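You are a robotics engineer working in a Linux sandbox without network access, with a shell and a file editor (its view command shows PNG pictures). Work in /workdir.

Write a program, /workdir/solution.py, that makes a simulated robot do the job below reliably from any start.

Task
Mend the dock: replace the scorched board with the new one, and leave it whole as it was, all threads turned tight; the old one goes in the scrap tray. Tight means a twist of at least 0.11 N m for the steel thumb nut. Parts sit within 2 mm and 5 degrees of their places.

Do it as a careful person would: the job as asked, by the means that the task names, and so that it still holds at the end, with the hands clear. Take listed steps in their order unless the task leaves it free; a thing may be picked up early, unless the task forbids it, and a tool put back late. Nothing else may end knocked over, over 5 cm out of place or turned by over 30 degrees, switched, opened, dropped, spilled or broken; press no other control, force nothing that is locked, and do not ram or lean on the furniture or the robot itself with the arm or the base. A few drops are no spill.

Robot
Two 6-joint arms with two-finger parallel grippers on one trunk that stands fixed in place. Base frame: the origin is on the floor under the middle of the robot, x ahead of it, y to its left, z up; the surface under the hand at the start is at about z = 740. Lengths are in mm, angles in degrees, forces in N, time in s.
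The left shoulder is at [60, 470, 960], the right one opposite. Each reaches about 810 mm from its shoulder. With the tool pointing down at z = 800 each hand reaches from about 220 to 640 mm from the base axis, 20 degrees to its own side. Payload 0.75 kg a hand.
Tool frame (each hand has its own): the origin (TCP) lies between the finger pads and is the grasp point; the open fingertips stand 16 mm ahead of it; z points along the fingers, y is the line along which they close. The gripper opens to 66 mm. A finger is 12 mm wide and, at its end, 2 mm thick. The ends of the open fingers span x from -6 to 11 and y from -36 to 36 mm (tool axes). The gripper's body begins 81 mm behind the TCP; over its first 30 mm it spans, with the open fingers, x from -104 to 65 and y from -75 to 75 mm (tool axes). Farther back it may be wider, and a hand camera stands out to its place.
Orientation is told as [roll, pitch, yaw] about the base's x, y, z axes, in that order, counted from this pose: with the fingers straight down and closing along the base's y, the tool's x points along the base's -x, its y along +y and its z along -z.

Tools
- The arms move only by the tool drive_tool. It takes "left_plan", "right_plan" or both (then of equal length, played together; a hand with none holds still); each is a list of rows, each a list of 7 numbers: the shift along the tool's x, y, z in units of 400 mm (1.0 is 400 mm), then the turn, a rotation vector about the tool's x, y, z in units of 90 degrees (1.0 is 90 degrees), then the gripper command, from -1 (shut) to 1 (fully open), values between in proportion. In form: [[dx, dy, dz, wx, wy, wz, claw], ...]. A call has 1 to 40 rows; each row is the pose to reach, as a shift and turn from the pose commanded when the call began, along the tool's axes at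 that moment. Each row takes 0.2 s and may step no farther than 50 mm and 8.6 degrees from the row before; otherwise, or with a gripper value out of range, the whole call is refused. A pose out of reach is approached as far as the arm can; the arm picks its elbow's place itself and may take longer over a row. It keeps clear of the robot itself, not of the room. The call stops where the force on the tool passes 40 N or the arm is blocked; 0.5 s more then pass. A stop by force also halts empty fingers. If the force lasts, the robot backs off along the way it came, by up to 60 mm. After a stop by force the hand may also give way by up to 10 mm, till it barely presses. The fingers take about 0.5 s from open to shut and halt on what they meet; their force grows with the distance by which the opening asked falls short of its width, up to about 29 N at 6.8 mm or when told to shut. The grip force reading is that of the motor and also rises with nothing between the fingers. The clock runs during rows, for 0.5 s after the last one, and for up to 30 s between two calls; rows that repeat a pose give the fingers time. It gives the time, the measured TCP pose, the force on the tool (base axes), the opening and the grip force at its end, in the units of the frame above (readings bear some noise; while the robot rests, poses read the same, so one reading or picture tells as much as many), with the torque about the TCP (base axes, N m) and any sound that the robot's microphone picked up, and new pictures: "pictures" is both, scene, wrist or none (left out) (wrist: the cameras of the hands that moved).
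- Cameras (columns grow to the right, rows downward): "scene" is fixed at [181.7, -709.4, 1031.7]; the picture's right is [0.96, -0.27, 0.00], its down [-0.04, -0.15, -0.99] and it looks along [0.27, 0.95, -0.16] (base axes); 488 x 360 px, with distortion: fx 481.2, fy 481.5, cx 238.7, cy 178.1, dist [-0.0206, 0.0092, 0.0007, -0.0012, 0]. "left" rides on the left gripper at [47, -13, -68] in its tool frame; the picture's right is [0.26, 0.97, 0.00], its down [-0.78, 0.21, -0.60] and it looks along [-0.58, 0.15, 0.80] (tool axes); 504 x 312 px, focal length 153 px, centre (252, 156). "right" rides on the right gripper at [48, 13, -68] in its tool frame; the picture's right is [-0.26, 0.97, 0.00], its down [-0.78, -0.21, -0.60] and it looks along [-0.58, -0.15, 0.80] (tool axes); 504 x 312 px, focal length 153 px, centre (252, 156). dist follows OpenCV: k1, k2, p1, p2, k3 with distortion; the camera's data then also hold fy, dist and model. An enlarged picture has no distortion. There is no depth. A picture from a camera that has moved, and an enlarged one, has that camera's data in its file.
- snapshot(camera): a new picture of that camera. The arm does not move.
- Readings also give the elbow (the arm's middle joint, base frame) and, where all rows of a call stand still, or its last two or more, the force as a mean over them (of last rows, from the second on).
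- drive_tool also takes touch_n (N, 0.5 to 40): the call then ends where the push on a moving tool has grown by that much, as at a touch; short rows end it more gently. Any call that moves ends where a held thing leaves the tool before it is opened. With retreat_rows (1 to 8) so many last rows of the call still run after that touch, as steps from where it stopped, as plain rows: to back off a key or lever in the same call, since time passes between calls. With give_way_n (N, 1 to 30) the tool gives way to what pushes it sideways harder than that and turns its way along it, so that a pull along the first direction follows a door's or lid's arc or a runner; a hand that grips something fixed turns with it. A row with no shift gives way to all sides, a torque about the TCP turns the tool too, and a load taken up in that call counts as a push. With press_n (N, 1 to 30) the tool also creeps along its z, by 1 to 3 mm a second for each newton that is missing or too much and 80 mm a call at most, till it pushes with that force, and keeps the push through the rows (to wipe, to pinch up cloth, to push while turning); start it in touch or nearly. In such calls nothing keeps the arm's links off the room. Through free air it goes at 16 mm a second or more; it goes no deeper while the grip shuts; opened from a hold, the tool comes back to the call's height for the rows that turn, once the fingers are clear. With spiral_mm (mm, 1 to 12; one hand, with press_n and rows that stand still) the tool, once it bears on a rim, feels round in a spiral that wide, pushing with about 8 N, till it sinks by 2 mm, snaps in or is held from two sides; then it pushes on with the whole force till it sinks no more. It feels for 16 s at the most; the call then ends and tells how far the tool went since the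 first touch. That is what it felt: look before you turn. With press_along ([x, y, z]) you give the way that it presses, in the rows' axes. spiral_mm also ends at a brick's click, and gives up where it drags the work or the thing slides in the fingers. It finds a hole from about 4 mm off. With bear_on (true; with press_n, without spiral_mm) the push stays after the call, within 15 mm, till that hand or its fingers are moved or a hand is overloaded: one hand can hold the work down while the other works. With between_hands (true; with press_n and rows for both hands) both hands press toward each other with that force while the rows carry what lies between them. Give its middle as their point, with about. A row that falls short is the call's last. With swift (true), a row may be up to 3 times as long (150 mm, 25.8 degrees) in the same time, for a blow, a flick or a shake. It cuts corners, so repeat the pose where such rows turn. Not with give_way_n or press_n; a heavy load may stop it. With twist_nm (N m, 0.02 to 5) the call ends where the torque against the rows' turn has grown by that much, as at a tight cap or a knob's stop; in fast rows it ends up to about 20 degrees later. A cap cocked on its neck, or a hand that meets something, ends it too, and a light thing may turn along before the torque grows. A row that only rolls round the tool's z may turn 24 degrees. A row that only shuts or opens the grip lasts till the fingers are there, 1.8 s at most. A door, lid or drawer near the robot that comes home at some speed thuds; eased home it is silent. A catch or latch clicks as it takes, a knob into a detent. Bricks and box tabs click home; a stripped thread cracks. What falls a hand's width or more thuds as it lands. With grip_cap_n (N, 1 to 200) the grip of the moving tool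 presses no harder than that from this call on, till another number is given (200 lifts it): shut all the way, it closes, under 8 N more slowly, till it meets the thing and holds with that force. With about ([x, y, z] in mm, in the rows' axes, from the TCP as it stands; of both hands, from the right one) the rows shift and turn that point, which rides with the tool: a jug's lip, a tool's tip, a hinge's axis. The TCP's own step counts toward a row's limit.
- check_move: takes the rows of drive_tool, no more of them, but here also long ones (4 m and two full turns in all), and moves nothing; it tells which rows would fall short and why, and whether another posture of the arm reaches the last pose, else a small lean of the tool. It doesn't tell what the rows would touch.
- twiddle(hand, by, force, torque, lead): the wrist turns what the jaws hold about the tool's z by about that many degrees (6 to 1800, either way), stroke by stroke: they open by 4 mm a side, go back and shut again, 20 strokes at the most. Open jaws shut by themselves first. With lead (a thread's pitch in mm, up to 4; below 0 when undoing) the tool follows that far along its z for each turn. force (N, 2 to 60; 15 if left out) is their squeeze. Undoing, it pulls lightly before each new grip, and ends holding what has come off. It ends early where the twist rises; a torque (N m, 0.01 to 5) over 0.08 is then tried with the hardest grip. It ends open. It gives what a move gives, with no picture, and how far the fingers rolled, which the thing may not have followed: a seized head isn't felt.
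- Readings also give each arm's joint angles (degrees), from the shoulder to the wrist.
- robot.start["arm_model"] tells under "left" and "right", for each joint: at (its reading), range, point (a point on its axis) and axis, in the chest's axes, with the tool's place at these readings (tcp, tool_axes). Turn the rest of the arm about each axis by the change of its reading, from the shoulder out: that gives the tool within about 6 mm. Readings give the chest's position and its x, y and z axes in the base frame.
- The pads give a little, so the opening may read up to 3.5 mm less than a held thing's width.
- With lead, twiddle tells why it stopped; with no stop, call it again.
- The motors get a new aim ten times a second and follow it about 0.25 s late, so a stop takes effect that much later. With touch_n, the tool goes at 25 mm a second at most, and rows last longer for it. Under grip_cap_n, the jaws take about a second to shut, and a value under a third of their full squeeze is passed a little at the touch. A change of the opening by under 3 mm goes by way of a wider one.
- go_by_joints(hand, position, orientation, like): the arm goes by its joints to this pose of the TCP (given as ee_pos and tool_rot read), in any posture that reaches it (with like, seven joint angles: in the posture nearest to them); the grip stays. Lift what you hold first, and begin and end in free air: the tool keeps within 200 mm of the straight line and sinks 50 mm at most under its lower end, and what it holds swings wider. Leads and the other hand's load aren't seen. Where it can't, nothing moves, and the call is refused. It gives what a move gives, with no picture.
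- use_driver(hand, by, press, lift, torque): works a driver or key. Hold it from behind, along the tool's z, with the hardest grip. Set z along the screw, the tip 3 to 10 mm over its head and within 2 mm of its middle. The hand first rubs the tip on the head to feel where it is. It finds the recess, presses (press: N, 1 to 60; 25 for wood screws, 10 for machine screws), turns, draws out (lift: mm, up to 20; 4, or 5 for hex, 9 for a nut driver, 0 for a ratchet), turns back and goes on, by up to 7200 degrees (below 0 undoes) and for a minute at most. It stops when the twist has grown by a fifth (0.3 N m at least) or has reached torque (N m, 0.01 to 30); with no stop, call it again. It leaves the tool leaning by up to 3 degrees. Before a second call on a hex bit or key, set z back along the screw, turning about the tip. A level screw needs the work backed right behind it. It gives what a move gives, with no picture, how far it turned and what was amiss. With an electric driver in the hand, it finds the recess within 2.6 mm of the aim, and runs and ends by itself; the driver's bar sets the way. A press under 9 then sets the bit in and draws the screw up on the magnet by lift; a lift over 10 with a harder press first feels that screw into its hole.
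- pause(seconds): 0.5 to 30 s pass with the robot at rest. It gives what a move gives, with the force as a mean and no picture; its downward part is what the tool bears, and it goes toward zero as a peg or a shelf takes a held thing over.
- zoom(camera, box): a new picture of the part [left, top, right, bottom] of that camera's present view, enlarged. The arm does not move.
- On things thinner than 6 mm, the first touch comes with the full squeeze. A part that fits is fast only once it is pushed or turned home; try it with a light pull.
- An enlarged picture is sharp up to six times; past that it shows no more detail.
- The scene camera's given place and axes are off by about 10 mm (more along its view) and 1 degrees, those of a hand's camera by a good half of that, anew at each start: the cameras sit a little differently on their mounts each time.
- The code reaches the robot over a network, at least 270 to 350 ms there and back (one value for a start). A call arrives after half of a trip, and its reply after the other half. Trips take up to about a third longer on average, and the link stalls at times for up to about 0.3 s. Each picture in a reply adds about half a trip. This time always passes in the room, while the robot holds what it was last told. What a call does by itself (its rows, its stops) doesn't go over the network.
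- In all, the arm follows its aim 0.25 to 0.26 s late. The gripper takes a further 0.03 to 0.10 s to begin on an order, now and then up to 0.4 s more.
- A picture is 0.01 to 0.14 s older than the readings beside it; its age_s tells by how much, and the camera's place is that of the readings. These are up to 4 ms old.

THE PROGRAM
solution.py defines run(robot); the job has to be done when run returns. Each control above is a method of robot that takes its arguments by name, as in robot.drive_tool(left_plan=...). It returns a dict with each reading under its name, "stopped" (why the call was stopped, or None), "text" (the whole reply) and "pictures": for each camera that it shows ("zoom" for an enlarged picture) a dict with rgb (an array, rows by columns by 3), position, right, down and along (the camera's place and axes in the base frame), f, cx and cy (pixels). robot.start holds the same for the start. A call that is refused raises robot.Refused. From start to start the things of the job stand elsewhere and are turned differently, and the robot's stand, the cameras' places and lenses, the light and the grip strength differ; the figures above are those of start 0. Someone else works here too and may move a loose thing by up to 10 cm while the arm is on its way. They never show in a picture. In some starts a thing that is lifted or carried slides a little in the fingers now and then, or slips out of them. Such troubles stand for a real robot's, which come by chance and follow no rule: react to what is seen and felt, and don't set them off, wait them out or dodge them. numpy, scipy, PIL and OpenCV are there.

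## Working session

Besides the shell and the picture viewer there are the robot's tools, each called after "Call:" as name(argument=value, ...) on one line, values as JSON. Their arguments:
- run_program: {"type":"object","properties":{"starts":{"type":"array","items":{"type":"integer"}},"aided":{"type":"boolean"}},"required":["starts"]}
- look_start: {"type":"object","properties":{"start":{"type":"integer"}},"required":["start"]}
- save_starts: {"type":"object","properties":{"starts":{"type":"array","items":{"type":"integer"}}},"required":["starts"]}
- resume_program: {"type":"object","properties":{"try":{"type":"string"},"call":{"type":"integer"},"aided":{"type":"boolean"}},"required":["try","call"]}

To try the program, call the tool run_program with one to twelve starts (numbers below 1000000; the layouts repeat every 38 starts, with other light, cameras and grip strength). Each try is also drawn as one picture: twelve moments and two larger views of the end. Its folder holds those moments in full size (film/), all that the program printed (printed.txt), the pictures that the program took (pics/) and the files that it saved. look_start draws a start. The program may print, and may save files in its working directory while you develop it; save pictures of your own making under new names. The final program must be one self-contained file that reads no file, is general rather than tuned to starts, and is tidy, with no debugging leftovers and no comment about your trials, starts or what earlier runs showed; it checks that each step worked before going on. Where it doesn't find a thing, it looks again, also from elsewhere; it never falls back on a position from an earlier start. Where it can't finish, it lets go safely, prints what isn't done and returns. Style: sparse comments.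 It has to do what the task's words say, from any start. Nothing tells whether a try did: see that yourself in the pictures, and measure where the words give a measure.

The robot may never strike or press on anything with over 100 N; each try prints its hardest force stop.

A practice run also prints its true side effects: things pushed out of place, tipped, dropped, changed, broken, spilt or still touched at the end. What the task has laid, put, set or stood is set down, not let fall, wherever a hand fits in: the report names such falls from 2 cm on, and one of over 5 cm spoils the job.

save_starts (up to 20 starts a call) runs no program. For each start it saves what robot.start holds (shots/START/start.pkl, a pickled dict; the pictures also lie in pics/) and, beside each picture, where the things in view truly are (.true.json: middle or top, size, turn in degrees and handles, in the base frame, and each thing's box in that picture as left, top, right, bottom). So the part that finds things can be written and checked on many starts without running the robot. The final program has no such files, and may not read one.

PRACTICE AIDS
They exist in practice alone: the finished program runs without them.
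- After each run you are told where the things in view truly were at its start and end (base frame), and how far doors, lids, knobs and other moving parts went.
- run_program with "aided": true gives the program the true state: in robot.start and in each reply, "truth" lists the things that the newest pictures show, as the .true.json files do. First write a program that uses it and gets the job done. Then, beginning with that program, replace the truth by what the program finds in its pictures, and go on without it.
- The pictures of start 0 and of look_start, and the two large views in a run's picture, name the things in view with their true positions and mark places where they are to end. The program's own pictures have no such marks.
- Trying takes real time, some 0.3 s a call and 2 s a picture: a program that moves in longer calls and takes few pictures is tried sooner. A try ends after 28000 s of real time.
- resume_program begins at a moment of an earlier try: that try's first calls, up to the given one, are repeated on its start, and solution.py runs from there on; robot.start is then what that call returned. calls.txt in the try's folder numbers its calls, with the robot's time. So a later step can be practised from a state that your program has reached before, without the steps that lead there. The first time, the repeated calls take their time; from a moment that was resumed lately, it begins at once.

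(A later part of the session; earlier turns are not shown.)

```bash
cd /workdir; cat dev/vis.py dev/models.py
```

```text
from shape import *  #DEV
# ---------------------------------------------------------------- pictures and fitting shapes to them


def camera_pose(picture):
    axes = np.c_[picture["right"], picture["down"], picture["along"]]
    return pose(picture["position"], Rotation.from_matrix(axes).as_matrix())


def white_of(rgb):
    pixels = cv2.blur(rgb, (5, 5))[::4, ::4].reshape(-1, 3).astype(float)
    top, low = pixels.max(1), pixels.min(1)
    plain = (top - low < 0.3 * top) & (top < 250)
    if plain.sum() < 50:
        return np.full(3, 170.0)
    return np.median(pixels[plain & (top >= np.percentile(top[plain], 75))], axis=0)


class View:
    """A picture; cam is the camera's pose in the frame that the bodies are given in."""

    def __init__(self, picture, cam, tint=None):
        self.cam, self.f = cam, picture["f"]
        self.centre = np.array([picture["cx"], picture["cy"]]) - 0.5
        self.size = np.array(picture["rgb"].shape[1::-1])
        white = white_of(picture["rgb"])
        tint = white / white.mean() if tint is None else tint
        self.rgb = (picture["rgb"] / tint).astype(np.float32)
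        self.level = max(white.mean(), 60.0)
        smooth = cv2.GaussianBlur(self.rgb, (0, 0), 0.7)
        hue, saturation, value = cv2.split(cv2.cvtColor(smooth, cv2.COLOR_RGB2HSV))
        vivid = ramp(saturation * value / (value + 12), 0.09, 0.3)
        self.colour = [(vivid * ramp(np.abs(wrap(hue - h)), 1.4 * w, 0.7 * w)).astype(np.float32)
                       for h, w in HUES.values()]
        self.light = np.log(smooth.mean(2) + 8)

    def project(self, points):
        c = (np.asarray(points, float) - self.cam[:3, 3]) @ self.cam[:3, :3]
        return self.centre + self.f * c[..., :2] / np.maximum(c[..., 2:], 1.0)

    def rays(self, pixels):
        d = (np.asarray(pixels, float) - self.centre) / self.f
        return unit(np.concatenate([d, np.ones_like(d[..., :1])], axis=-1)) @ self.cam[:3, :3].T

    def inside(self, pixels, margin=0):
        return ((pixels >= margin) & (pixels <= self.size - 1 - margin)).all(-1)

    def cast(self, bodies, pixels):
        """Distance, colour, body and solid that the models show at these pixels."""
        rays = self.rays(pixels)
        depth, colour = np.full(len(rays), np.inf), np.full(len(rays), TABLE)
        body, solid = np.full(len(rays), -1), np.full(len(rays), -1)
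        for b, (shape, T) in enumerate(bodies):
            d, k = shape.cast(apply(inv(T), self.cam[:3, 3]), rays @ T[:3, :3])
            near = d < depth
            depth[near], colour[near], body[near], solid[near] = d[near], shape.colours[k[near]], b, k[near]
        return depth, colour, body, solid


def sample(image, pixels):
    pixels = pixels.astype(np.float32)
    return cv2.remap(image, pixels[..., 0], pixels[..., 1], cv2.INTER_LINEAR, borderMode=cv2.BORDER_REPLICATE)


class Edges:
    """The visible edge points of a body in a view, with the colours to expect on their two sides."""

    def __init__(self, view, shape, T, others, spacing=4.0):
        self.view = view
        eye = apply(inv(T), view.cam[:3, 3])
        edge, t = shape.contour(eye, spacing / view.f)
        pixel = view.project(apply(T, shape.at(edge, t)))
        keep = view.inside(pixel, 4)
        edge, t, pixel = edge[keep], t[keep], pixel[keep]
        points = shape.at(edge, t)
        along = unit(view.project(apply(T, shape.at(edge, t + 0.01))) - pixel)
        normal = np.c_[-along[:, 1], along[:, 0]]
        n = len(edge)
        offsets = np.array([-2.5, -0.7, 0.7, 2.5])[:, None, None] * normal
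        found = view.cast([(shape, T)] + others, (pixel + offsets).reshape(-1, 2))
        depth, colour, body, solid = (a.reshape(4, n) for a in found)
        own = (body == 0) & (solid == shape.owner[edge])
        covered = ~own & (depth < norm(points - eye) - 1.5 - 3 * norm(points - eye) / view.f)
        same = (colour[1] == colour[2]) & ~(own[1] & own[2]) & (colour[1] != STEEL)
        keep = (own[1] | own[2]) & ~covered[1:3].any(0) & ~(covered & (body > 0)).any(0)
        keep &= ~same & (colour != HIDDEN).all(0)
        self.edge, self.t, self.points = edge[keep], t[keep], points[keep]
        self.pixel, self.normal = pixel[keep], normal[keep]
        self.sides = np.where(colour[1] == colour[2], colour[::3], colour[1:3])[:, keep]
        top = view.project(apply(T, shape.tops[shape.owner[self.edge]]))
        self.inward = np.sign(((top - self.pixel) * self.normal).sum(1))

    def strength(self, reach):
        """How well each place across each edge point suits it, and the picture's gradient there."""
        view = self.view
        steps = np.arange(-reach - 2, reach + 3)
        line = self.pixel[:, None] + self.normal[:, None] * steps[None, :, None]
        along = (self.normal[:, ::-1] * (1.3, -1.3))[:, None]

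        def read(image, rows=slice(None)):
            return sum(sample(image, line[rows] + k * along[rows]) for k in (-1, 0, 1)) / 3

        rgb = read(view.rgb)
        gradient = norm(gaussian_filter1d(rgb, 0.8, axis=1, order=1))[:, 2:-2]
        contrast = gradient / (rgb.mean(2)[:, 2:-2] + 30)
        a, b = self.sides
        match = np.zeros_like(gradient)
        for c, image in enumerate(view.colour):
            rows = np.flatnonzero((a == c) != (b == c))
            if len(rows):
                m = read(image, rows)
                step = (m[:, :-4] - m[:, 4:]) * np.where(a[rows] == c, 1, -1)[:, None]
                match[rows] = np.maximum(match[rows], ramp(step, 0.05, 0.6))
        light = read(view.light)
        step = light[:, 4:] - light[:, :-4]
        plain = (a >= BLACK) & (b >= BLACK)
        either = plain & ((a == STEEL) | (b == STEEL))
        match[plain] = ramp(step * np.sign(b - a)[:, None], 0.03, 0.35)[plain]
        match[a == b] = ramp(step * self.inward[:, None], 0.02, 0.25)[a == b]
        match = np.maximum(match, ramp(np.abs(step), 0.02, 0.25) * np.where(either, 1.0, 0.3)[:, None])
        return (match * contrast / (contrast + 0.04)).astype(np.float32), gradient

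    def search(self, reach):
        """The offset of the best place across each edge point, and its quality."""
        score, g = self.strength(reach + 1)
        left, mid, right = g[:, :-2], g[:, 1:-1], g[:, 2:]
        steps = np.arange(-reach, reach + 1)
        score = score[:, 1:-1] * (mid >= left) * (mid > right)
        k = (score * (1 - 0.4 * (steps / reach) ** 2)).argmax(1)
        rows = np.arange(len(k))
        left, mid, right = left[rows, k], mid[rows, k], right[rows, k]
        fine = np.clip(0.5 * (right - left) / np.maximum(2 * mid - left - right, 1e-6), -0.5, 0.5)
        return steps[k] + fine, score[rows, k]

    def across(self, T, pixels):
        return ((self.view.project(apply(T, self.points)) - pixels) * self.normal).sum(1)


class Fit:
    """A pose; score is the share of edge points found, support that share in the worst held direction."""

    def __init__(self, T, score=0.0, support=0.0):
        self.T, self.score, self.support = T, score, support
        self.matches = ()  #DEV

    @property
    def merit(self):
        return (2 * self.score + self.support) / 3


class Fitter:
    """Lays the edges of a body on those of some views; doubt is in mm and degrees along the body's axes."""

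    def __init__(self, views, shapes, T, others, doubt, pivot=None):
        self.views, self.shapes, self.prior, self.others = views, shapes, T, list(others)
        self.doubt = np.asarray(doubt, float)
        self.pivot = shapes[0].middle if pivot is None else np.asarray(pivot, float)

    def moved(self, T, d):
        return T @ pose(d[:3]) @ turned(np.eye(4), d[3:], self.pivot)

    def edges(self, T, spacing):
        found = [Edges(view, shape, T, self.others, spacing) for view, shape in zip(self.views, self.shapes)]
        return [e for e in found if len(e.pixel) >= 10]

    def slopes(self, T, edges):
        return np.stack([np.concatenate([e.across(self.moved(T, d * 0.01), e.pixel) for e in edges]) / 0.01
                         for d in np.eye(6)], axis=1)

    def guesses(self, T, doubt):
        """Distinct poses within the doubt that suit the pictures, best first."""
        edges = self.edges(T, 5.0)
        if not edges:
            return []
        J = (self.slopes(T, edges) * doubt).astype(np.float32)
        reach = int(np.clip(1.3 * np.percentile(norm(J), 80), 5, 110))
        strength = np.vstack([e.strength(reach)[0] for e in edges])
        rng = np.random.default_rng(0)
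        swarm, step = rng.uniform(-1, 1, (30, 80, 6)), 0.3
        for width in np.geomspace(max(1.0, reach / 7), 1.0, 6):
            table = gaussian_filter1d(cv2.dilate(strength, np.ones((1, 2 * int(width) + 1))), width, axis=1)
            column = np.clip(np.rint(J @ swarm.reshape(-1, 6).T.astype(np.float32)).astype(int) + reach, 0, 2 * reach)
            total = np.take_along_axis(table, column, axis=1).mean(0).reshape(len(swarm), -1)
            total *= 1 - 0.02 * (swarm ** 2).sum(2)
            best = swarm[np.arange(len(swarm)), total.argmax(1)][np.argsort(-total.max(1))]
            swarm = best[:, None] + step * rng.normal(size=(len(best), 40, 6)) * np.linspace(0, 1, 40)[:, None] ** 0.3
            step *= 0.65
        kept = []
        for d in best:
            if all(np.percentile(np.abs(J @ (d - other)), 85) > 4 for other in kept):
                kept.append(d)
        return [self.moved(T, d * doubt) for d in kept]

    def refine(self, T, reaches, spread):
        pull = 1.0 / np.asarray(spread, float) ** 2
        for reach in reaches:
            edges = self.edges(T, 5.0 if reach > 2 else 3.0)
            if not edges:
                return Fit(T)
            offsets, qualities = zip(*(e.search(reach) for e in edges))
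            targets = [e.pixel + e.normal * offset[:, None] for e, offset in zip(edges, offsets)]
            quality, r, J = np.concatenate(qualities), -np.concatenate(offsets), self.slopes(T, edges)
            for width in (1.3, 0.9, 0.7, 0.6):
                weight = quality * np.clip(1 - (r / (width * reach)) ** 2, 0, 1) ** 2 / reach ** 2
                away = inv(self.prior) @ T
                away = np.r_[apply(away, self.pivot) - self.pivot, rotvec(away)]
                normal = J.T @ (J * weight[:, None]) + np.diag(pull)
                T = self.moved(T, -np.linalg.solve(normal, J.T @ (weight * r) + pull * away))
                r = np.concatenate([e.across(T, target) for e, target in zip(edges, targets)])
        good = (np.abs(r) < 1.3) & (quality > 0.15)
        held, whole = J[good, :2].T @ J[good, :2], J[:, :2].T @ J[:, :2] + 1e-3 * np.eye(2)
        found = Fit(T, good.mean(), np.linalg.eigvals(np.linalg.solve(whole, held)).real.min())
        found.matches = list(zip(edges, targets, qualities))  #DEV
        return found

    def best(self, spread=None):
        best = Fit(self.prior)
        for T in self.guesses(self.prior, self.doubt)[:4]:
            for T in self.guesses(T, self.doubt / 3)[:1]:
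                found = self.refine(T, (6, 4, 3, 2), self.doubt if spread is None else spread)
                best = max(best, found, key=lambda f: f.merit)
            if best.merit > 0.88:
                break
        return best
from vis import *  #DEV
# ---------------------------------------------------------------- the parts, measured in their own frames

TIP, PAD_X = 16.0, 3.8
STUDS, STUD_TOP, PIN_TOP = (50.0, -55.0), 36.3, 12.7
DOCK_HEIGHT, COVER_TOP, BOARD_SEAT, TRAY_FLOOR = 12.0, 27.0, 5.0, 4.0
NUT_HEIGHT, THREAD, PITCH = 11.0, 5.0, 0.7


def fingers(gap):
    def section(z, side, extra=0.0):
        h = TIP - z
        r = ring(PAD_X - 4.97 - 0.3606 * h, PAD_X + 4.97 + 0.1185 * h,
                 gap / 2 - 0.1 + 0.1 * h, gap / 2 + 1.61 + 0.4503 * h + extra, z)
        r[2:, 0] += (0.074 * h, -0.074 * h)
        return r * (1, side, 1)

    solids = []
    for side in (-1, 1):
        knuckle = ring(-26, 27, gap / 2 + 4, gap / 2 + 42, -40) * (1, side, 1)
        solids += [(BLACK, section(-22, side), section(TIP, side), "outline"),
                   (HIDDEN, section(-40, side, 2), section(-22, side), "none"),
                   (HIDDEN, knuckle - 18 * Z, knuckle, "none")]
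    return Shape(solids)


def nut_solids(x=0.0, z=0.0):
    top = z + NUT_HEIGHT
    return [cylinder(STEEL, x, 0, 7.5, z, top, edges="rim"), cylinder(STEEL, x, 0, 2.7, top, top + 0.02, edges="rim")]


def cover_solids():
    solids = [(TEAL, ring(-64.9, 64.9, -27.95, 27.95, 0.8), ring(-64.9, 64.9, -27.8, 27.8, COVER_TOP), "rim")]
    for k in (-1, 1):
        solids += [box(BLACK, -2.5, 4.05 + k * 10.5, 70, 3, 27, 32.9), box(BLACK, -2.5 + k * 33.5, 4.05, 3, 24, 27, 32.9)]
    return solids + [box(YELLOW, 6 * k - 11.5, 4.05, 2.6, 7.5, 27, 28.3) for k in range(4)]


def stud_solids(x):
    return [cylinder(STEEL, x, 0, 2.5, 24, STUD_TOP - 1), cylinder(STEEL, x, 0, 2.5, STUD_TOP - 1, STUD_TOP, 1.52, "both")]


def base_solids():
    solids = [box(TABLE, 0, 0, 129.8, 55.8, -7, 0, 1.2, "rim"), box(GREY, 0, 0, 154, 82, -12, -7, 2.5, "none")]
    for x in STUDS:
        solids += [cylinder(STEEL, x, 0, 2.95, 0, 24)] + stud_solids(x)
    for x in (-35, 35):
        solids += [cylinder(STEEL, x, 15, 1.9, 5, 10), cylinder(STEEL, x, 15, 1.9, 10, PIN_TOP, 0.8)]
    return solids


def board_solids(scorched):
    solids = [box(GREEN, 0, 0, 82, 42, 0, 1.6, 0.8), box(BLACK, 0, 0, 21.9, 13.8, 1.6, 14.8)]
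    for x in (-35, 35):
        solids += [cylinder(YELLOW, x, 15, 3.67, 1.6, 1.62, edges="rim"), cylinder(STEEL, x, 15, 2.35, 1.6, 1.64, edges="rim")]
    for y in (0, -12):
        solids += [cylinder(BLUE, -24, y, 4.5, 1.6, 12.3, edges="none"), cylinder(STEEL, -24, y, 3.85, 12.3, 12.4, edges="rim")]
    if scorched:
        return solids + [box(BLACK, 0, 0, 12.6, 19.7, 1.6, 15.2), box(BLACK, 24, -1, 34, 26, 1.6, 1.61, 4, "none")]
    return solids + [box(YELLOW, 0, 0, 12.6, 19.7, 1.6, 15.2), box(BLACK, 25, -3, 9.9, 9.9, 1.6, 3.9)]


NUT = Shape(nut_solids())
STUD = Shape(stud_solids(0))
COVER = Shape(cover_solids() + [cylinder(BLACK, x, 0, 3.16, 27, 27.02, edges="rim") for x in STUDS])
FITTED_COVER = Shape(cover_solids() + [cylinder(HIDDEN, x, 0, 9, 27, 44, edges="none") for x in STUDS])
CLOSED_DOCK = Shape(cover_solids() + nut_solids(STUDS[0], COVER_TOP) + nut_solids(STUDS[1], COVER_TOP))
BASE = Shape(base_solids())
NEW_BOARD, OLD_BOARD = Shape(board_solids(False)), Shape(board_solids(True))
TRAY = Shape([(RED, ring(-59.5, 59.5, -39.5, 39.5, 1, 4), ring(-62.5, 62.5, -42.6, 42.6, 18, 4), "outline")])
```

```bash
cd /workdir; cat dev/arm.py dev/devlib.py dev/build.py
```

```text
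from models import *  #DEV
# ---------------------------------------------------------------- one arm and its camera

LOG = []  #DEV
WRIST, ROLL_LIMIT = 200.0, 170.0


class Failure(Exception):
    """A step did not work."""


class Chain:
    """The six joints of an arm, in the frame of its readings."""

    def __init__(self, start, name):
        model, used = start["arm_model"][name], [0, 1, 3, 4, 5, 6]
        self.home, self.limits = np.array(model["at"])[used], np.array(model["range"])[used]
        self.points = np.array(model["point"])[used] + start["chest position"]
        self.axes = unit(np.array(model["axis"])[used])
        self.tool = pose(np.add(model["tcp"], start["chest position"]),
                         Rotation.from_matrix(np.transpose(model["tool_axes"])).as_matrix())

    def links(self, q):
        T = [np.eye(4)]
        for R, point in zip(rot(self.axes * (q - self.home)[:, None]), self.points):
            T.append(T[-1] @ pose(point - R @ point, R))
        return T

    def forward(self, q):
        return self.links(q)[-1] @ self.tool

    def jacobian(self, q, point):
        links = self.links(q)
        axes = np.array([L[:3, :3] @ a for L, a in zip(links, self.axes)])
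        levers = point - np.array([apply(L, p) for L, p in zip(links, self.points)])
        return np.vstack([np.radians(np.cross(axes, levers)).T, axes.T])

    def solve(self, T, q):
        for _ in range(60):
            here = self.forward(q)
            miss = np.r_[T[:3, 3] - here[:3, 3], rotvec(T @ inv(here))]
            if np.abs(miss).max() < 1e-3:
                return np.r_[q[:5], wrap(q[5])]
            step = np.linalg.lstsq(self.jacobian(q, here[:3, 3]), miss, rcond=None)[0]
            q = q + step / max(1.0, np.abs(step).max() / 20)
        raise Failure("a pose is out of reach")


class Arm:
    """Poses are the readings, corrected by what the hand's camera has seen of level things."""

    def __init__(self, robot, name):
        self.robot, self.name, self.reply = robot, name, robot.start
        self.side = 1 if name == "left" else -1
        self.chain = Chain(robot.start, name)
        self.shoulder = self.chain.points[1]
        self.offset, self.skew = np.zeros(3), np.eye(3)
        self.goal, self.opening = self.reading, 66.0
        self.command, self.wanted, self.way, self.lag = self.joints, self.joints, np.zeros(6), np.zeros(6)
        picture = robot.start["pictures"][name]
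        self.mount = inv(self.reading) @ camera_pose(picture)
        self.lens = View(picture, self.mount)
        self.tint = None

    def get(self, key):
        return np.array(self.reply[f"{self.name}_{key}"], float)

    @property
    def reading(self):
        return pose(self.get("ee_pos"), Rotation.from_euler("xyz", self.get("tool_rot"), degrees=True).as_matrix() @ DOWN)

    @property
    def joints(self):
        return self.chain.solve(self.reading, np.delete(self.get("joint angles"), 2))

    @property
    def T(self):
        T = self.reading
        return pose(T[:3, 3] + self.offset, self.skew @ T[:3, :3])

    @property
    def gap(self):
        return float(self.get("finger_gap"))

    def correct(self, T):
        """Take T as the hand's true pose now."""
        goal = self.as_read(self.goal)
        self.offset, self.skew = T[:3, 3] - self.reading[:3, 3], T[:3, :3] @ self.reading[:3, :3].T
        self.goal = pose(goal[:3, 3] + self.offset, self.skew @ goal[:3, :3])

    def as_read(self, T):
        return pose(T[:3, 3] - self.offset, self.skew.T @ T[:3, :3])

    def call(self, control, **arguments):
        self.reply = getattr(self.robot, control)(**arguments)
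        LOG.append((control, self.name, {k: v for k, v in arguments.items() if "plan" not in k}, {k: v for k, v in self.reply.items() if k != "pictures"}, self.T, self.goal))  #DEV
        extra = [l for l in self.reply["text"].split("\n") if not l.startswith(("left_", "right_", "chest", "time"))]  #DEV
        print(f"  [{len(LOG)}] {self.reply['time']} {self.name[0]}", apply(self.T, TIP * Z).round(1), "err", (apply(self.T, TIP * Z) - apply(self.goal, TIP * Z)).round(1), rotvec(self.T @ inv(self.goal)).round(1), "F", self.get("contact_force"), "Tz", self.get("wrist_torque")[2], "q7", self.get("joint angles")[6], "gap", self.gap, self.get("grip_force"), *[e for e in extra if "joints allow" not in e])  #DEV
        return self.reply

    def jump(self, T):
        """Go through free air by an absolute move, after which the commanded pose is known."""
        self.goal, T = T, self.as_read(T)
        q = self.chain.solve(T, self.joints)
        angles = Rotation.from_matrix(T[:3, :3] @ DOWN).as_euler("xyz", degrees=True)
        self.call("go_by_joints", hand=self.name, position=T[:3, 3].tolist(), orientation=angles.tolist(),
                  like=np.insert(q, 2, 0).tolist())
        self.command, self.wanted, self.way, self.lag = q, q, np.zeros(6), np.zeros(6)

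    def lead(self, q):
        """How far the joints' commands must run ahead to make up for weight and friction."""
        load = norm((apply(self.chain.forward(q), -WRIST * Z) - self.shoulder)[:2]) / 500
        return self.lag + (0, -1.22 * load, 0, 0, -0.3, 0) + self.way * (0.12, 0.82 * load, 0, 0, 0, 0.3)

    def play(self, legs, **options):
        """Go through legs (joints, opening or None, rows at least)."""
        path = []
        for end, opening, least in legs:
            self.opening = self.opening if opening is None else opening
            change = end - self.wanted
            n = int(np.ceil(max(least, np.abs(change[[0, 3, 4, 5]]).sum() / 23, np.abs(change[:5]).max() / 5)))
            for k in range(1, n + 1):
                self.way = np.clip(self.way + change / n / (0.4, 0.25, 1, 1, 1, 1), -1, 1)
                q = self.wanted + change * k / n
                path.append((q + self.lead(q), self.opening))
            self.wanted = end
        for k in range(0, len(path), 40):
            part, origin = path[k:k + 40], inv(self.chain.forward(self.command))
            steps = [(origin @ self.chain.forward(q), opening) for q, opening in part]
            rows = [[float(v) for v in (*d[:3, 3] / 400, *rotvec(d) / 90, np.clip(opening / 33 - 1, -1, 1))]
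                    for d, opening in steps]
            self.call("drive_tool", **{f"{self.name}_plan": rows}, swift=True, **options)
            self.command = part[-1][0]
            if self.reply["stopped"] or "out of reach" in self.reply["text"]:
                self.command, self.wanted, self.goal = self.joints, self.joints, self.T
                raise Failure(f"the {self.name} arm was stopped")

    def follow(self, legs, **options):
        """Go through legs (pose, opening or None, mm a row)."""
        q, here, plan = self.wanted, self.goal, []
        for T, opening, step in legs:
            q = self.chain.solve(self.as_read(T), q)
            plan.append((q, opening, max(1.0, norm(T[:3, 3] - here[:3, 3]) / step)))
            here = T
        self.goal = here
        self.play(plan, **options)

    def move(self, T, opening=None, step=30.0, **options):
        self.follow([(T, opening, step)], **options)

    def grip(self, opening, rows=2, **options):
        self.play([(self.wanted, opening, rows)], **options)

    def error(self, points=TIP * Z):
        return apply(self.goal, points) - apply(self.T, points)

    def trim(self, sideways=0.6, height=0.0):
        """Make up for part of the present error with the waist, the shoulder and the wrist."""
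        used = [0, 1, 4, 5]
        J = self.chain.jacobian(self.wanted, apply(self.reading, TIP * Z))[np.ix_([0, 1, 2, 5], used)]
        miss = np.r_[self.error(), rotvec(self.goal @ inv(self.T))[2]] * (sideways, sideways, height, sideways)
        self.lag[used] = np.clip(self.lag[used] + np.linalg.solve(J, miss), -2.5, 2.5)

    def settle(self, T, within, points=TIP * Z, tries=12):
        """Nudge the hand sideways till these points of it are that near to where T has them."""
        self.goal = T
        for _ in range(tries):
            if norm(self.error(points)[..., :2]).max() < within:
                return True
            self.trim(min(0.5, 0.8 / norm(self.error()[:2])))
            self.way[1] = -0.1
            self.play([(self.wanted, None, 1)])
        return norm(self.error(points)[..., :2]).max() < within

    def shoot(self, points=None, margin=8.0):
        """A picture of these points, enlarged as far as they allow."""
        self.lens.cam = self.T @ self.mount
        size = self.lens.size.astype(float)
        low, high = np.zeros(2), size
        if points is not None:
            pixels = self.lens.project(points)
            low, high = np.clip(pixels.min(0) - margin, 0, size), np.clip(pixels.max(0) + margin, 0, size)
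        half = size / 2 * np.clip(((high - low) / size).max(), 1 / 6, 1)
        middle = np.clip((low + high) / 2, half, size - half)
        reply = self.robot.zoom(camera=self.name, box=[float(v) for v in (*(middle - half), *(middle + half))])
        picture = reply["pictures"]["zoom"]
        LOG.append(("zoom", self.name, picture, dict(mount=self.mount, gap=self.gap, tint=self.tint, truth=reply.get("truth"), reading=self.reading, fits=[]), self.T, self.goal))  #DEV
        return View(picture, self.lens.cam, self.tint)

    def see(self, shape, T, doubt, others=(), view=None, spread=None):
        """Fit a body that should lie near T."""
        if view is None:
            scale = self.lens.f / norm(apply(T, shape.middle) - (self.T @ self.mount)[:3, 3])
            view = self.shoot(apply(T, shape.points), 3 + 1.3 * scale * doubt[0])
        found = Fitter([view], [shape], T, [(fingers(self.gap), self.T), *others], doubt).best(spread)
        note(self, shape, T, doubt, others, spread, found)  #DEV
        return found

    def calibrate(self):
        """Find how the camera sits on the hand, from the outline of the fingers at two openings."""
        views, shapes = [], []
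        for opening in (34, 62):
            self.grip(opening)
            views.append(self.shoot(apply(self.T, [(4, -38, 30), (4, 38, 30), (-5, 0, -15)]), 14))
            views[-1].cam = self.mount
            shapes.append(fingers(self.gap))
        best = Fit(np.eye(4))
        for start in np.vstack([np.zeros(3), 6 * np.eye(3), -6 * np.eye(3)]):
            found = Fitter(views, shapes, pose(start), (), (7, 7, 7, 0.5, 0.5, 0.5), self.mount[:3, 3]).best()
            best = max(best, found, key=lambda f: f.merit)
            if best.merit > 0.85:
                break
        print("mount", best.score, best.support, best.T[:3, 3], rotvec(best.T))  #DEV
        if best.merit > 0.6:
            self.mount = inv(best.T) @ self.mount
        return best.merit > 0.85
from arm import *  #DEV
import pickle,base64
np.set_printoptions(precision=2,suppress=True,linewidth=200)
KEYS='offset skew goal opening lag command wanted way mount tint'.split()
class Shim:
    def __init__(s,robot,start): s.robot,s.start=robot,start
    def __getattr__(s,k): return getattr(s.robot,k)
def arms(robot):
    if STATE:
        st=pickle.loads(base64.b64decode(STATE)); now=robot.start
        robot=Shim(robot,st['start']); LOG.extend([('old',)]*st['n'])
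    a,b=Arm(robot,'left'),Arm(robot,'right')
    extra={}
    if STATE:
        for x,d in zip((a,b),st['arms']):
            x.__dict__.update(d)
        extra=st['extra']
    def save(tag,**extra):
        start={k:v for k,v in robot.start.items() if k!='pictures'}; start['pictures']={k:robot.start['pictures'][k] for k in ('left','right')}
        pickle.dump(dict(n=len(LOG),tag=tag,start=start,extra=extra,arms=[{**{k:getattr(x,k) for k in KEYS},'reply':{k:v for k,v in x.reply.items() if k!='pictures'}} for x in (a,b)]),open(f'state_{len(LOG)}.pkl','wb')); print('STATE',len(LOG),tag)
    return a,b,save,extra
def run(robot):
    try: job(robot)
    finally: pickle.dump(LOG,open('log.pkl','wb'))
def truth(name):
    return [t for t in LOG[-1][3]['truth'] or [] if name in t['name'] and 'centre' in t]
def shape_name(s):
    return next((k for k,v in globals().items() if v is s),'?')
def note(arm,shape,T,doubt,others,spread,found):
    l=next(l for l in LOG[::-1] if l[0]=='zoom')
    l[3]['fits'].append(dict(shape=shape_name(shape),T=T,doubt=doubt,spread=spread,others=[(shape_name(s),t) for s,t in others],found=found.T,score=found.score,support=found.support))
    print(f"    <{len(LOG)}> {shape_name(shape)} {found.score:.2f} {found.support:.2f} at",found.T[:3,3].round(1),'%.1f tilt %.1f'%(yaw_of(found.T),tilt_of(found.T)),'moved',(found.T-T)[:3,3].round(1),rotvec(found.T@inv(T)).round(1))
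def tr(*names):
    print('      TRUE',[(t['name'].split()[-2][:3],*t['centre'],t['yaw'],t.get('tilt')) for n in names for t in truth(n)])
import sys,re,base64
final='--final' in sys.argv
state=[a[8:] for a in sys.argv if a.startswith('--state=')]
mods=[a for a in sys.argv[1:] if not a.startswith('--')]
out=''
for m in ['geo','shape','vis','models','arm']+mods:
    t=''
    for l in open(f'/workdir/dev/{m}.py'):
        if '#DEV' in l and (final or re.match(r'from \w+ import \*',l)): continue
        t+=l
    out+=t.strip('\n')+'\n\n\n'
if state: out+='STATE=%r\n'%base64.b64encode(open(state[0],'rb').read())
elif not final: out+='STATE=None\n'
compile(out,'solution.py','exec')
open('/workdir/solution.py','w').write(out.rstrip('\n')+'\n')
```

```bash
cd /workdir; cat dev/e6.py dev/e8.py dev/e10.py dev/e11.py
```

```text
from devlib import *  #DEV
def job(robot):
    a,b,save,_=arms(robot)
    D=flat(380,145,752,-90)
    b.jump(pose((280,-400,980),DOWN))
    a.jump(pose((D[0,3]-30,D[1,3]-120,850),rot(-50*Z)@DOWN))
    a.calibrate()
    def look(shape=COVER,doubt=3,r=.3,least=.75):
        G=inv(a.T)@D
        v=a.shoot(apply(G,shape.points),doubt+3)
        F=locate(v,shape,G,a.hand(),doubt,(doubt*2,)*3+(r,)*3)
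        print('look',F.score,F.count,(a.T@F.T-D)[:3,3],rotvec(a.T@F.T@inv(D)))
        if F.score<least: print('BAD LOOK'); return False
        a.correct(D@inv(F.T)); return True
    a.move(pose(D[:3,3]+(0,0,110),DOWN)); assert look(CLOSED_DOCK,25,6)
    shapes=[CLOSED_DOCK,Shape(cover_solids()+nut_solids(STUDS[0],COVER_TOP))]
    for shape,(i,lean,caps,spot) in zip(shapes,((1,0,[200,8,8,5,5,3,2,8,8],(310,270)),(0,9,[8,8,5,5,3,3,2,5,5],(350,280)))):
        N=D@pose((STUDS[i],0,COVER_TOP))
        def nut(fix=False):
            g=inv(a.T)@N
            v=a.shoot(apply(g,NUT.points),10)
            F=locate(v,NUT,g,a.hand()+[(COVER,inv(a.T)@D)],2,(3,3,.3,.1,.1,.1))
            t=min(truth('nut'),key=lambda t:norm(t['centre']-N[:3,3]))
            print('nut %.2f'%F.score,(a.T@F.T)[:3,3], F.T[:3,3],t['centre'],t['yaw'],t['tilt'],t['foot_top_z'],[(t['centre'],t['yaw']) for t in truth('base')])
            if fix:
                assert F.score>.6
                a.offset[:2]-=(a.T@F.T-N)[:2,3]
            return t
        def trim():
            e=a.error(); e[:2]*=norm(e[:2])>1.2; e[2]*=abs(e[2])>1.6
            a.lag=a.lag+.6*e; a.way[1]=0
        u=unit((N[:3,3]-a.shoulder)*(1,1,0)); az=np.degrees(np.arctan2(u[1],u[0]))
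        R=rot(az*Z)@rot(-lean*Y)@DOWN
        G=pose(N[:3,3]+6.7*Z,R)@pose((0,0,-TIP))
        a.lag*=0
        a.move(shifted(G,60*Z),opening=21); a.move(shifted(G,40*Z),step=8); look(shape,5,.5)
        a.move(shifted(G,20*Z),step=4); a.trim(1)
        a.move(shifted(G,9*Z),step=3); nut(True); a.trim()
        a.move(G,step=3); trim(); nut()
        def stroke(q7,op,**kw):
            q=a.chain.solve(a.as_read(shifted(G,a.lag)),a.wanted); q0=q[5]; q[5]=a.wanted[5]; e=q.copy(); e[5]=q7
            a.goal=G@pose(R=rot((q0-q7)*Z))
            assert a.play([(a.wanted,op,1),(e,op,1)],**kw)
            assert norm(a.error())<4
        if lean:
            a.follow([(G,0,3)]+[(turned(G,5*k*Z,N[:3,3]),0,3) for k in range(1,6)],grip_cap_n=200); nut()
        stroke(-168,21); trim()
        for cap in caps:
            stroke(168,0,grip_cap_n=cap); N[2,3]=min(784,N[2,3]+.65); nut()
            stroke(-168,21); trim()
        stroke(0,21); trim()
        save('loose',G=G,N=N)
        G=G@pose((-2.5,0,0)); a.move(G,step=1)
        a.grip(0,grip_cap_n=200); nut()
        a.move(shifted(G,3*Z),step=1); t=nut(); 
        a.move(shifted(G,8*Z),step=2); N[2,3]+=8; nut()
        a.move(shifted(G,25*Z),step=4); N[2,3]+=17; nut()
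        a.shoot(apply(inv(a.T)@D,[(STUDS[i],0,27),(STUDS[i],0,60)]),10)
        P=shifted(G,np.r_[spot,740]-np.r_[N[:2,3],784])
        a.move(shifted(P,69*Z),step=15); a.move(shifted(P,12*Z),step=10); a.trim(); a.move(shifted(P,-1*Z),step=3)
        a.grip(26); N=flat(*spot,740); nut()
        a.move(shifted(P,25*Z),step=4); nut()
        a.move(shifted(P,85*Z),step=15); nut()
        save('nut')
    G=pose(D[:3,3]+(0,0,14),rot(-90*Z)@DOWN)@pose((-PAD_X,0,-TIP))
    for p,yaw in (((0,0,100),0),((0,40,70),-90),((0,-40,70),90),((20,55,70),0),((20,-50,70),0)):
        a.move(pose(D[:3,3]+p,rot(yaw*Z)@DOWN),opening=66); look(doubt=4)
        for s in STUDS: a.shoot(apply(inv(a.T)@D,[(s,0,27),(s,0,36)]),10)
    a.move(shifted(G,60*Z)); a.move(shifted(G,40*Z),step=8); look(doubt=4)
    save('over cover')
    a.move(shifted(G,20*Z),step=4); a.trim(1); a.move(G,step=4); look(doubt=2); a.grip(0); look(doubt=2)
    for h in (10,25,50):
        a.move(shifted(G,h*Z),step=3); a.shoot()
        print([(t['name'],t['centre'],t.get('tilt')) for t in truth('')])
    P=shifted(G,(-20,-170,-12))
    a.move(shifted(P,62*Z),step=15); a.move(shifted(P,12*Z),step=10); a.trim(); a.move(shifted(P,-1*Z),step=3); a.grip(66)
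    a.move(shifted(P,80*Z),step=8)
    save('cover')
    corners=ring(-80,80,-45,45,0)
    for p,yaw in (((0,0,100),0),((0,-10,80),-90),((0,10,80),90),((20,0,70),0),((-10,0,70),-180),((0,0,70),-135),((0,0,70),-45),((0,0,70),45)):
        a.move(pose(D[:3,3]+p,rot(yaw*Z)@DOWN)); a.shoot(apply(inv(a.T)@D,corners),3); a.shoot(apply(inv(a.T)@D,corners*.55),3)
        print(truth('scorch'))
    save('seen')
from devlib import *  #DEV
def job(robot):
    a,b,save,_=arms(robot)
    D=flat(380,145,752,-90)
    def tr(): print([(t['name'],t['centre'],t['yaw'],t.get('tilt')) for t in truth('board')+truth('base')])
    def pick(B,shape=None):
        G=B@pose((0,0,4.5),DOWN)@pose((-PAD_X,0,-TIP)); a.lag*=0
        a.move(shifted(G,75*Z),opening=32); a.move(shifted(G,45*Z),step=8)
        g=inv(a.T)@B; v=a.shoot(apply(g,BOARD.points),10)
        if shape:
            F=locate(v,shape,g,a.hand(),4,(8,8,8,.3,.3,3)); print(F.score,(a.T@F.T)[:3,3]); B=a.T@F.T
            G=B@pose((0,0,4.5),DOWN)@pose((-PAD_X,0,-TIP))
        a.move(shifted(G,18*Z),step=4); a.trim(1); a.move(G,step=4); a.shoot(apply(inv(a.T)@B,BOARD.points),10); tr()
        a.grip(0); H=inv(a.T)@B; a.shoot(apply(H,BOARD.points),10); tr()
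        for h in (8,20,60):
            a.move(shifted(G,h*Z),step=3); a.shoot(apply(H,BOARD.points),25); tr()
        return H
    H=pick(D@pose((1,-1.2,5)))
    P=flat(495,259,744,-103)@inv(H)
    a.move(shifted(P,70*Z),step=15); a.shoot(); a.move(shifted(P,25*Z),step=10); a.trim(); a.shoot(); a.move(shifted(P,-1*Z),step=3); a.shoot(); tr(); a.grip(32)
    a.move(shifted(P,80*Z),step=8); a.shoot(); tr()
    corners=ring(-80,80,-45,45,0); a.lag*=0
    for p,yaw in (((0,0,100),0),((0,10,80),-90),((0,-10,80),90),((20,0,70),0),((-10,0,70),-180),((0,0,70),-135),((0,0,70),-45),((0,0,70),45)):
        a.move(pose(D[:3,3]+p,rot(yaw*Z)@DOWN),opening=66); a.shoot(apply(inv(a.T)@D,corners),3); a.shoot(apply(inv(a.T)@D,[(35,15,5)]),3); a.shoot(apply(inv(a.T)@D,[(-35,15,5)]),3)
    save('empty')
    H=pick(flat(263,157,740,141),BOARD)
    P=D@pose((0,0,5))@inv(H); a.lag*=0
    a.move(shifted(P,70*Z),step=15)
    save('board',H=H)
    for h in (50,30,20,12):
        a.move(shifted(P,h*Z),step=5); a.shoot(); a.shoot(apply(inv(a.T)@D,corners),3); tr()
from devlib import *  #DEV
def job(robot):
    a,b,save,ex=arms(robot); a.lag=np.zeros(6)
    W=dict(D=flat(381,145,752,-90))
    def look(shape,T,doubt,others=(),least=.6):
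        F=a.see(shape,T,doubt,others); assert F.merit>least
        L=flat(*F.T[:2,3],T[2,3],yaw_of(F.T)); a.correct(L@inv(F.T)@a.T); return L
    def held(shape,H,doubt=(2,2,2,1,3,1)):
        F=a.see(shape,a.T@H,doubt); assert F.merit>.6
        return inv(a.T)@F.T
    def insert(shape,H,under,seat,clear,keys,offs,name):
        for off in offs:
            G=lambda h:W['D']@seat@pose((*off,h))@inv(H)
            print('--- offset',off)
            a.move(G(clear+22),step=6); a.move(G(clear+11),step=3); a.trim(.6,.6)
            H=held(shape,H); W['D']=look(under,W['D'],(3,3,2,.3,.3,.5),[(shape,a.T@H)])
            a.move(G(clear+6),step=2); a.trim(.6,.6)
            a.move(G(clear+2),step=2)
            W['D']=look(under,W['D'],(1,1,1,.2,.2,.3),[(shape,a.T@H)])
            a.settle(G(clear+2),.5,apply(H,keys))
            a.move(G(clear-1),step=1); a.move(G(clear-3.5),step=1)
            H=held(shape,H); tr(name,'base'); print('height',(inv(W['D']@seat)@a.T@H)[:3,3])
        for h in np.arange(clear-6,-3,-2.5): a.move(G(h),step=1)
        H=held(shape,H); tr(name,'base'); print('height',(inv(W['D']@seat)@a.T@H)[:3,3])
    def pick(shape,T,grasp,op,doubt=(6,6,3,1,1,3)):
        a.lag*=0
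        a.move(shifted(T@grasp,85*Z),opening=op); a.move(shifted(T@grasp,45*Z),step=8)
        T=look(shape,T,doubt); G=T@grasp
        a.move(shifted(G,25*Z),step=4); a.trim(.6,.6); a.move(shifted(G,16*Z),step=3); a.settle(a.goal,1.2); a.move(G,step=3); a.settle(G,.8)
        H=inv(a.T)@T; a.grip(0,grip_cap_n=200)
        a.move(shifted(G,70*Z),step=6)
        return held(shape,H)
    insert(NEW_BOARD,held(NEW_BOARD,ex['H'],(4,4,3,1,2,2)),BASE,pose(5*Z),7.7,[(35,15,0),(-35,15,0)],[(0,2.5),(2,0),(0,-1.4),(0,0)],'new')
    a.grip(30); a.move(shifted(a.goal,45*Z),step=4); W['D']=look(BASE,W['D'],(3,3,2,.3,.3,.5),[(NEW_BOARD,W['D']@pose(5*Z))]); a.see(NEW_BOARD,W['D']@pose(5*Z),(3,3,5,8,8,3)); tr('new','base')
    a.move(shifted(a.goal,25*Z))
    save('board in',D=W['D'])
    H=pick(COVER,flat(361,-24,740,-91),pose((0,0,14),DOWN)@pose((-PAD_X,0,-TIP)),66)
    a.move(W['D']@pose(58*Z)@inv(H),step=15); a.move(W['D']@pose(44*Z)@inv(H),step=4); W['D']=look(BASE,W['D'],(4,4,3,.3,.3,.5),[(COVER,a.T@H)],0)
    save('cover held',D=W['D'],H=H)
    for h in (30,20,15):
        a.move(W['D']@pose(h*Z)@inv(H),step=3); a.shoot(); a.see(BASE,W['D'],(4,4,3,.3,.3,.5),[(COVER,a.T@H)]); tr('cover','base')
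from devlib import *  #DEV
def job(robot):
    a,b,save,ex=arms(robot)
    W=dict(D=ex['D'])
    def look(shape,T,doubt,others=(),least=.6):
        F=a.see(shape,T,doubt,others); assert F.merit>least
        L=flat(*F.T[:2,3],T[2,3],yaw_of(F.T)); a.correct(L@inv(F.T)@a.T); return L
    def held(shape,H,doubt=(2,2,2,1,3,1)):
        F=a.see(shape,a.T@H,doubt); assert F.merit>.5
        return inv(a.T)@F.T
    def insert(shape,H,seat,clear,keys,offs,name):
        for off in offs:
            G=lambda h:seat@pose((*off,h))@inv(H)
            print('--- offset',off)
            a.move(G(clear+20),step=6); a.move(G(clear+9),step=3); a.trim(.5,.5)
            H=held(shape,H)
            a.move(G(clear+2.5),step=2)
            a.settle(G(clear+2.5),.5,apply(H,keys))
            for h in np.arange(clear-1,-6,-2.):
                a.move(G(h),step=1); z=(inv(seat)@a.T@H)[2,3]
                if a.get('contact_force')[2]>5 or z<.3: break
            H=held(shape,H); tr(name,'base'); print('height',(inv(seat)@a.T@H)[:3,3])
    def pick(shape,T,grasp,op,doubt=(6,6,3,1,1,3)):
        a.lag*=0
        a.move(shifted(T@grasp,85*Z),opening=op); a.move(shifted(T@grasp,45*Z),step=8)
        T=look(shape,T,doubt); G=T@grasp
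        a.move(shifted(G,25*Z),step=4); a.trim(.5,.5); a.move(shifted(G,16*Z),step=3); a.settle(a.goal,1.5); a.move(G,step=3); a.settle(G,1)
        H=inv(a.T)@T; a.grip(0,grip_cap_n=200)
        a.move(shifted(G,70*Z),step=6)
        return held(shape,H)
    grasp=pose((0,0,14),DOWN)@pose((-PAD_X,0,-TIP))
    a.move(W['D']@pose(30*Z)@grasp,66,step=4)
    W['D']=look(BASE,W['D'],(3,3,2,.3,.3,.5),[(NEW_BOARD,W['D']@pose(5*Z))]); frame=(a.offset,a.skew)
    a.move(shifted(a.goal,30*Z))
    H=pick(COVER,flat(361,-24,740,-91),grasp,66); a.offset,a.skew=frame; a.lag*=0
    a.move(W['D']@pose(58*Z)@inv(H),step=15); a.move(W['D']@pose(42*Z)@inv(H),step=4); a.settle(a.goal,2)
    insert(COVER,H,W['D'],12.3,[(x,0,27) for x in STUDS],[(0,2.6),(1.8,0),(0,-1.5),(0,0)],'cover')
    a.grip(66); a.move(shifted(a.goal,70*Z),step=5)
    W['D']=look(FITTED_COVER,W['D'],(3,3,2,.5,.5,1))
    save('cover on',D=W['D'])
    grasp=pose((0,0,2.5),DOWN)@pose((-1.5,0,-TIP))
    H=pick(NUT,flat(312,268,740,-40),grasp,26,(5,5,3,.2,.2,.01)); a.lag*=0
    S=W['D']@flat(STUDS[1],0,32,50)
    a.move(S@pose(45*Z)@inv(H),step=15); a.move(S@pose(28*Z)@inv(H),step=4)
    W['D']=look(FITTED_COVER,W['D'],(3,3,2,.5,.5,1),[(NUT,a.T@H)])
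    F=a.see(STUD,W['D']@flat(STUDS[1],0,0),(1,1,.1,.01,.01,.01),[(NUT,a.T@H),(COVER,W['D'])])
    S=F.T@flat(0,0,32,50)
    insert(NUT,H,S,4.3,[(0,0,0)],[(0,2),(1.5,0),(0,-1.2),(0,0)],'nut')
    a.grip(21); a.see(NUT,S,(2,2,3,3,3,.01),[(COVER,W['D'])]); tr('nut')
    save('nut placed',D=W['D'],S=S)
    G=S@pose((0,0,1.7),DOWN)@pose((0,0,-TIP)); a.move(G); a.settle(G,1.2)
    def stroke(q7,op,wait,**kw):
        q=a.wanted.copy(); a.goal=a.goal@pose(R=rot((q[5]-q7)*Z)); q[5]=q7; a.way[1]=0
        a.play([(a.wanted,op,wait),(q,op,1)],**kw)
    for k in range(9):
        stroke(168,21,1); a.settle(a.goal,1.5)
        stroke(-168,0,2,grip_cap_n=5); a.see(NUT,S@pose(-.6*k*Z),(2,2,3,1,1,.01),[(COVER,W['D'])]); tr('nut','base')
    save('run down',D=W['D'],S=S)
```

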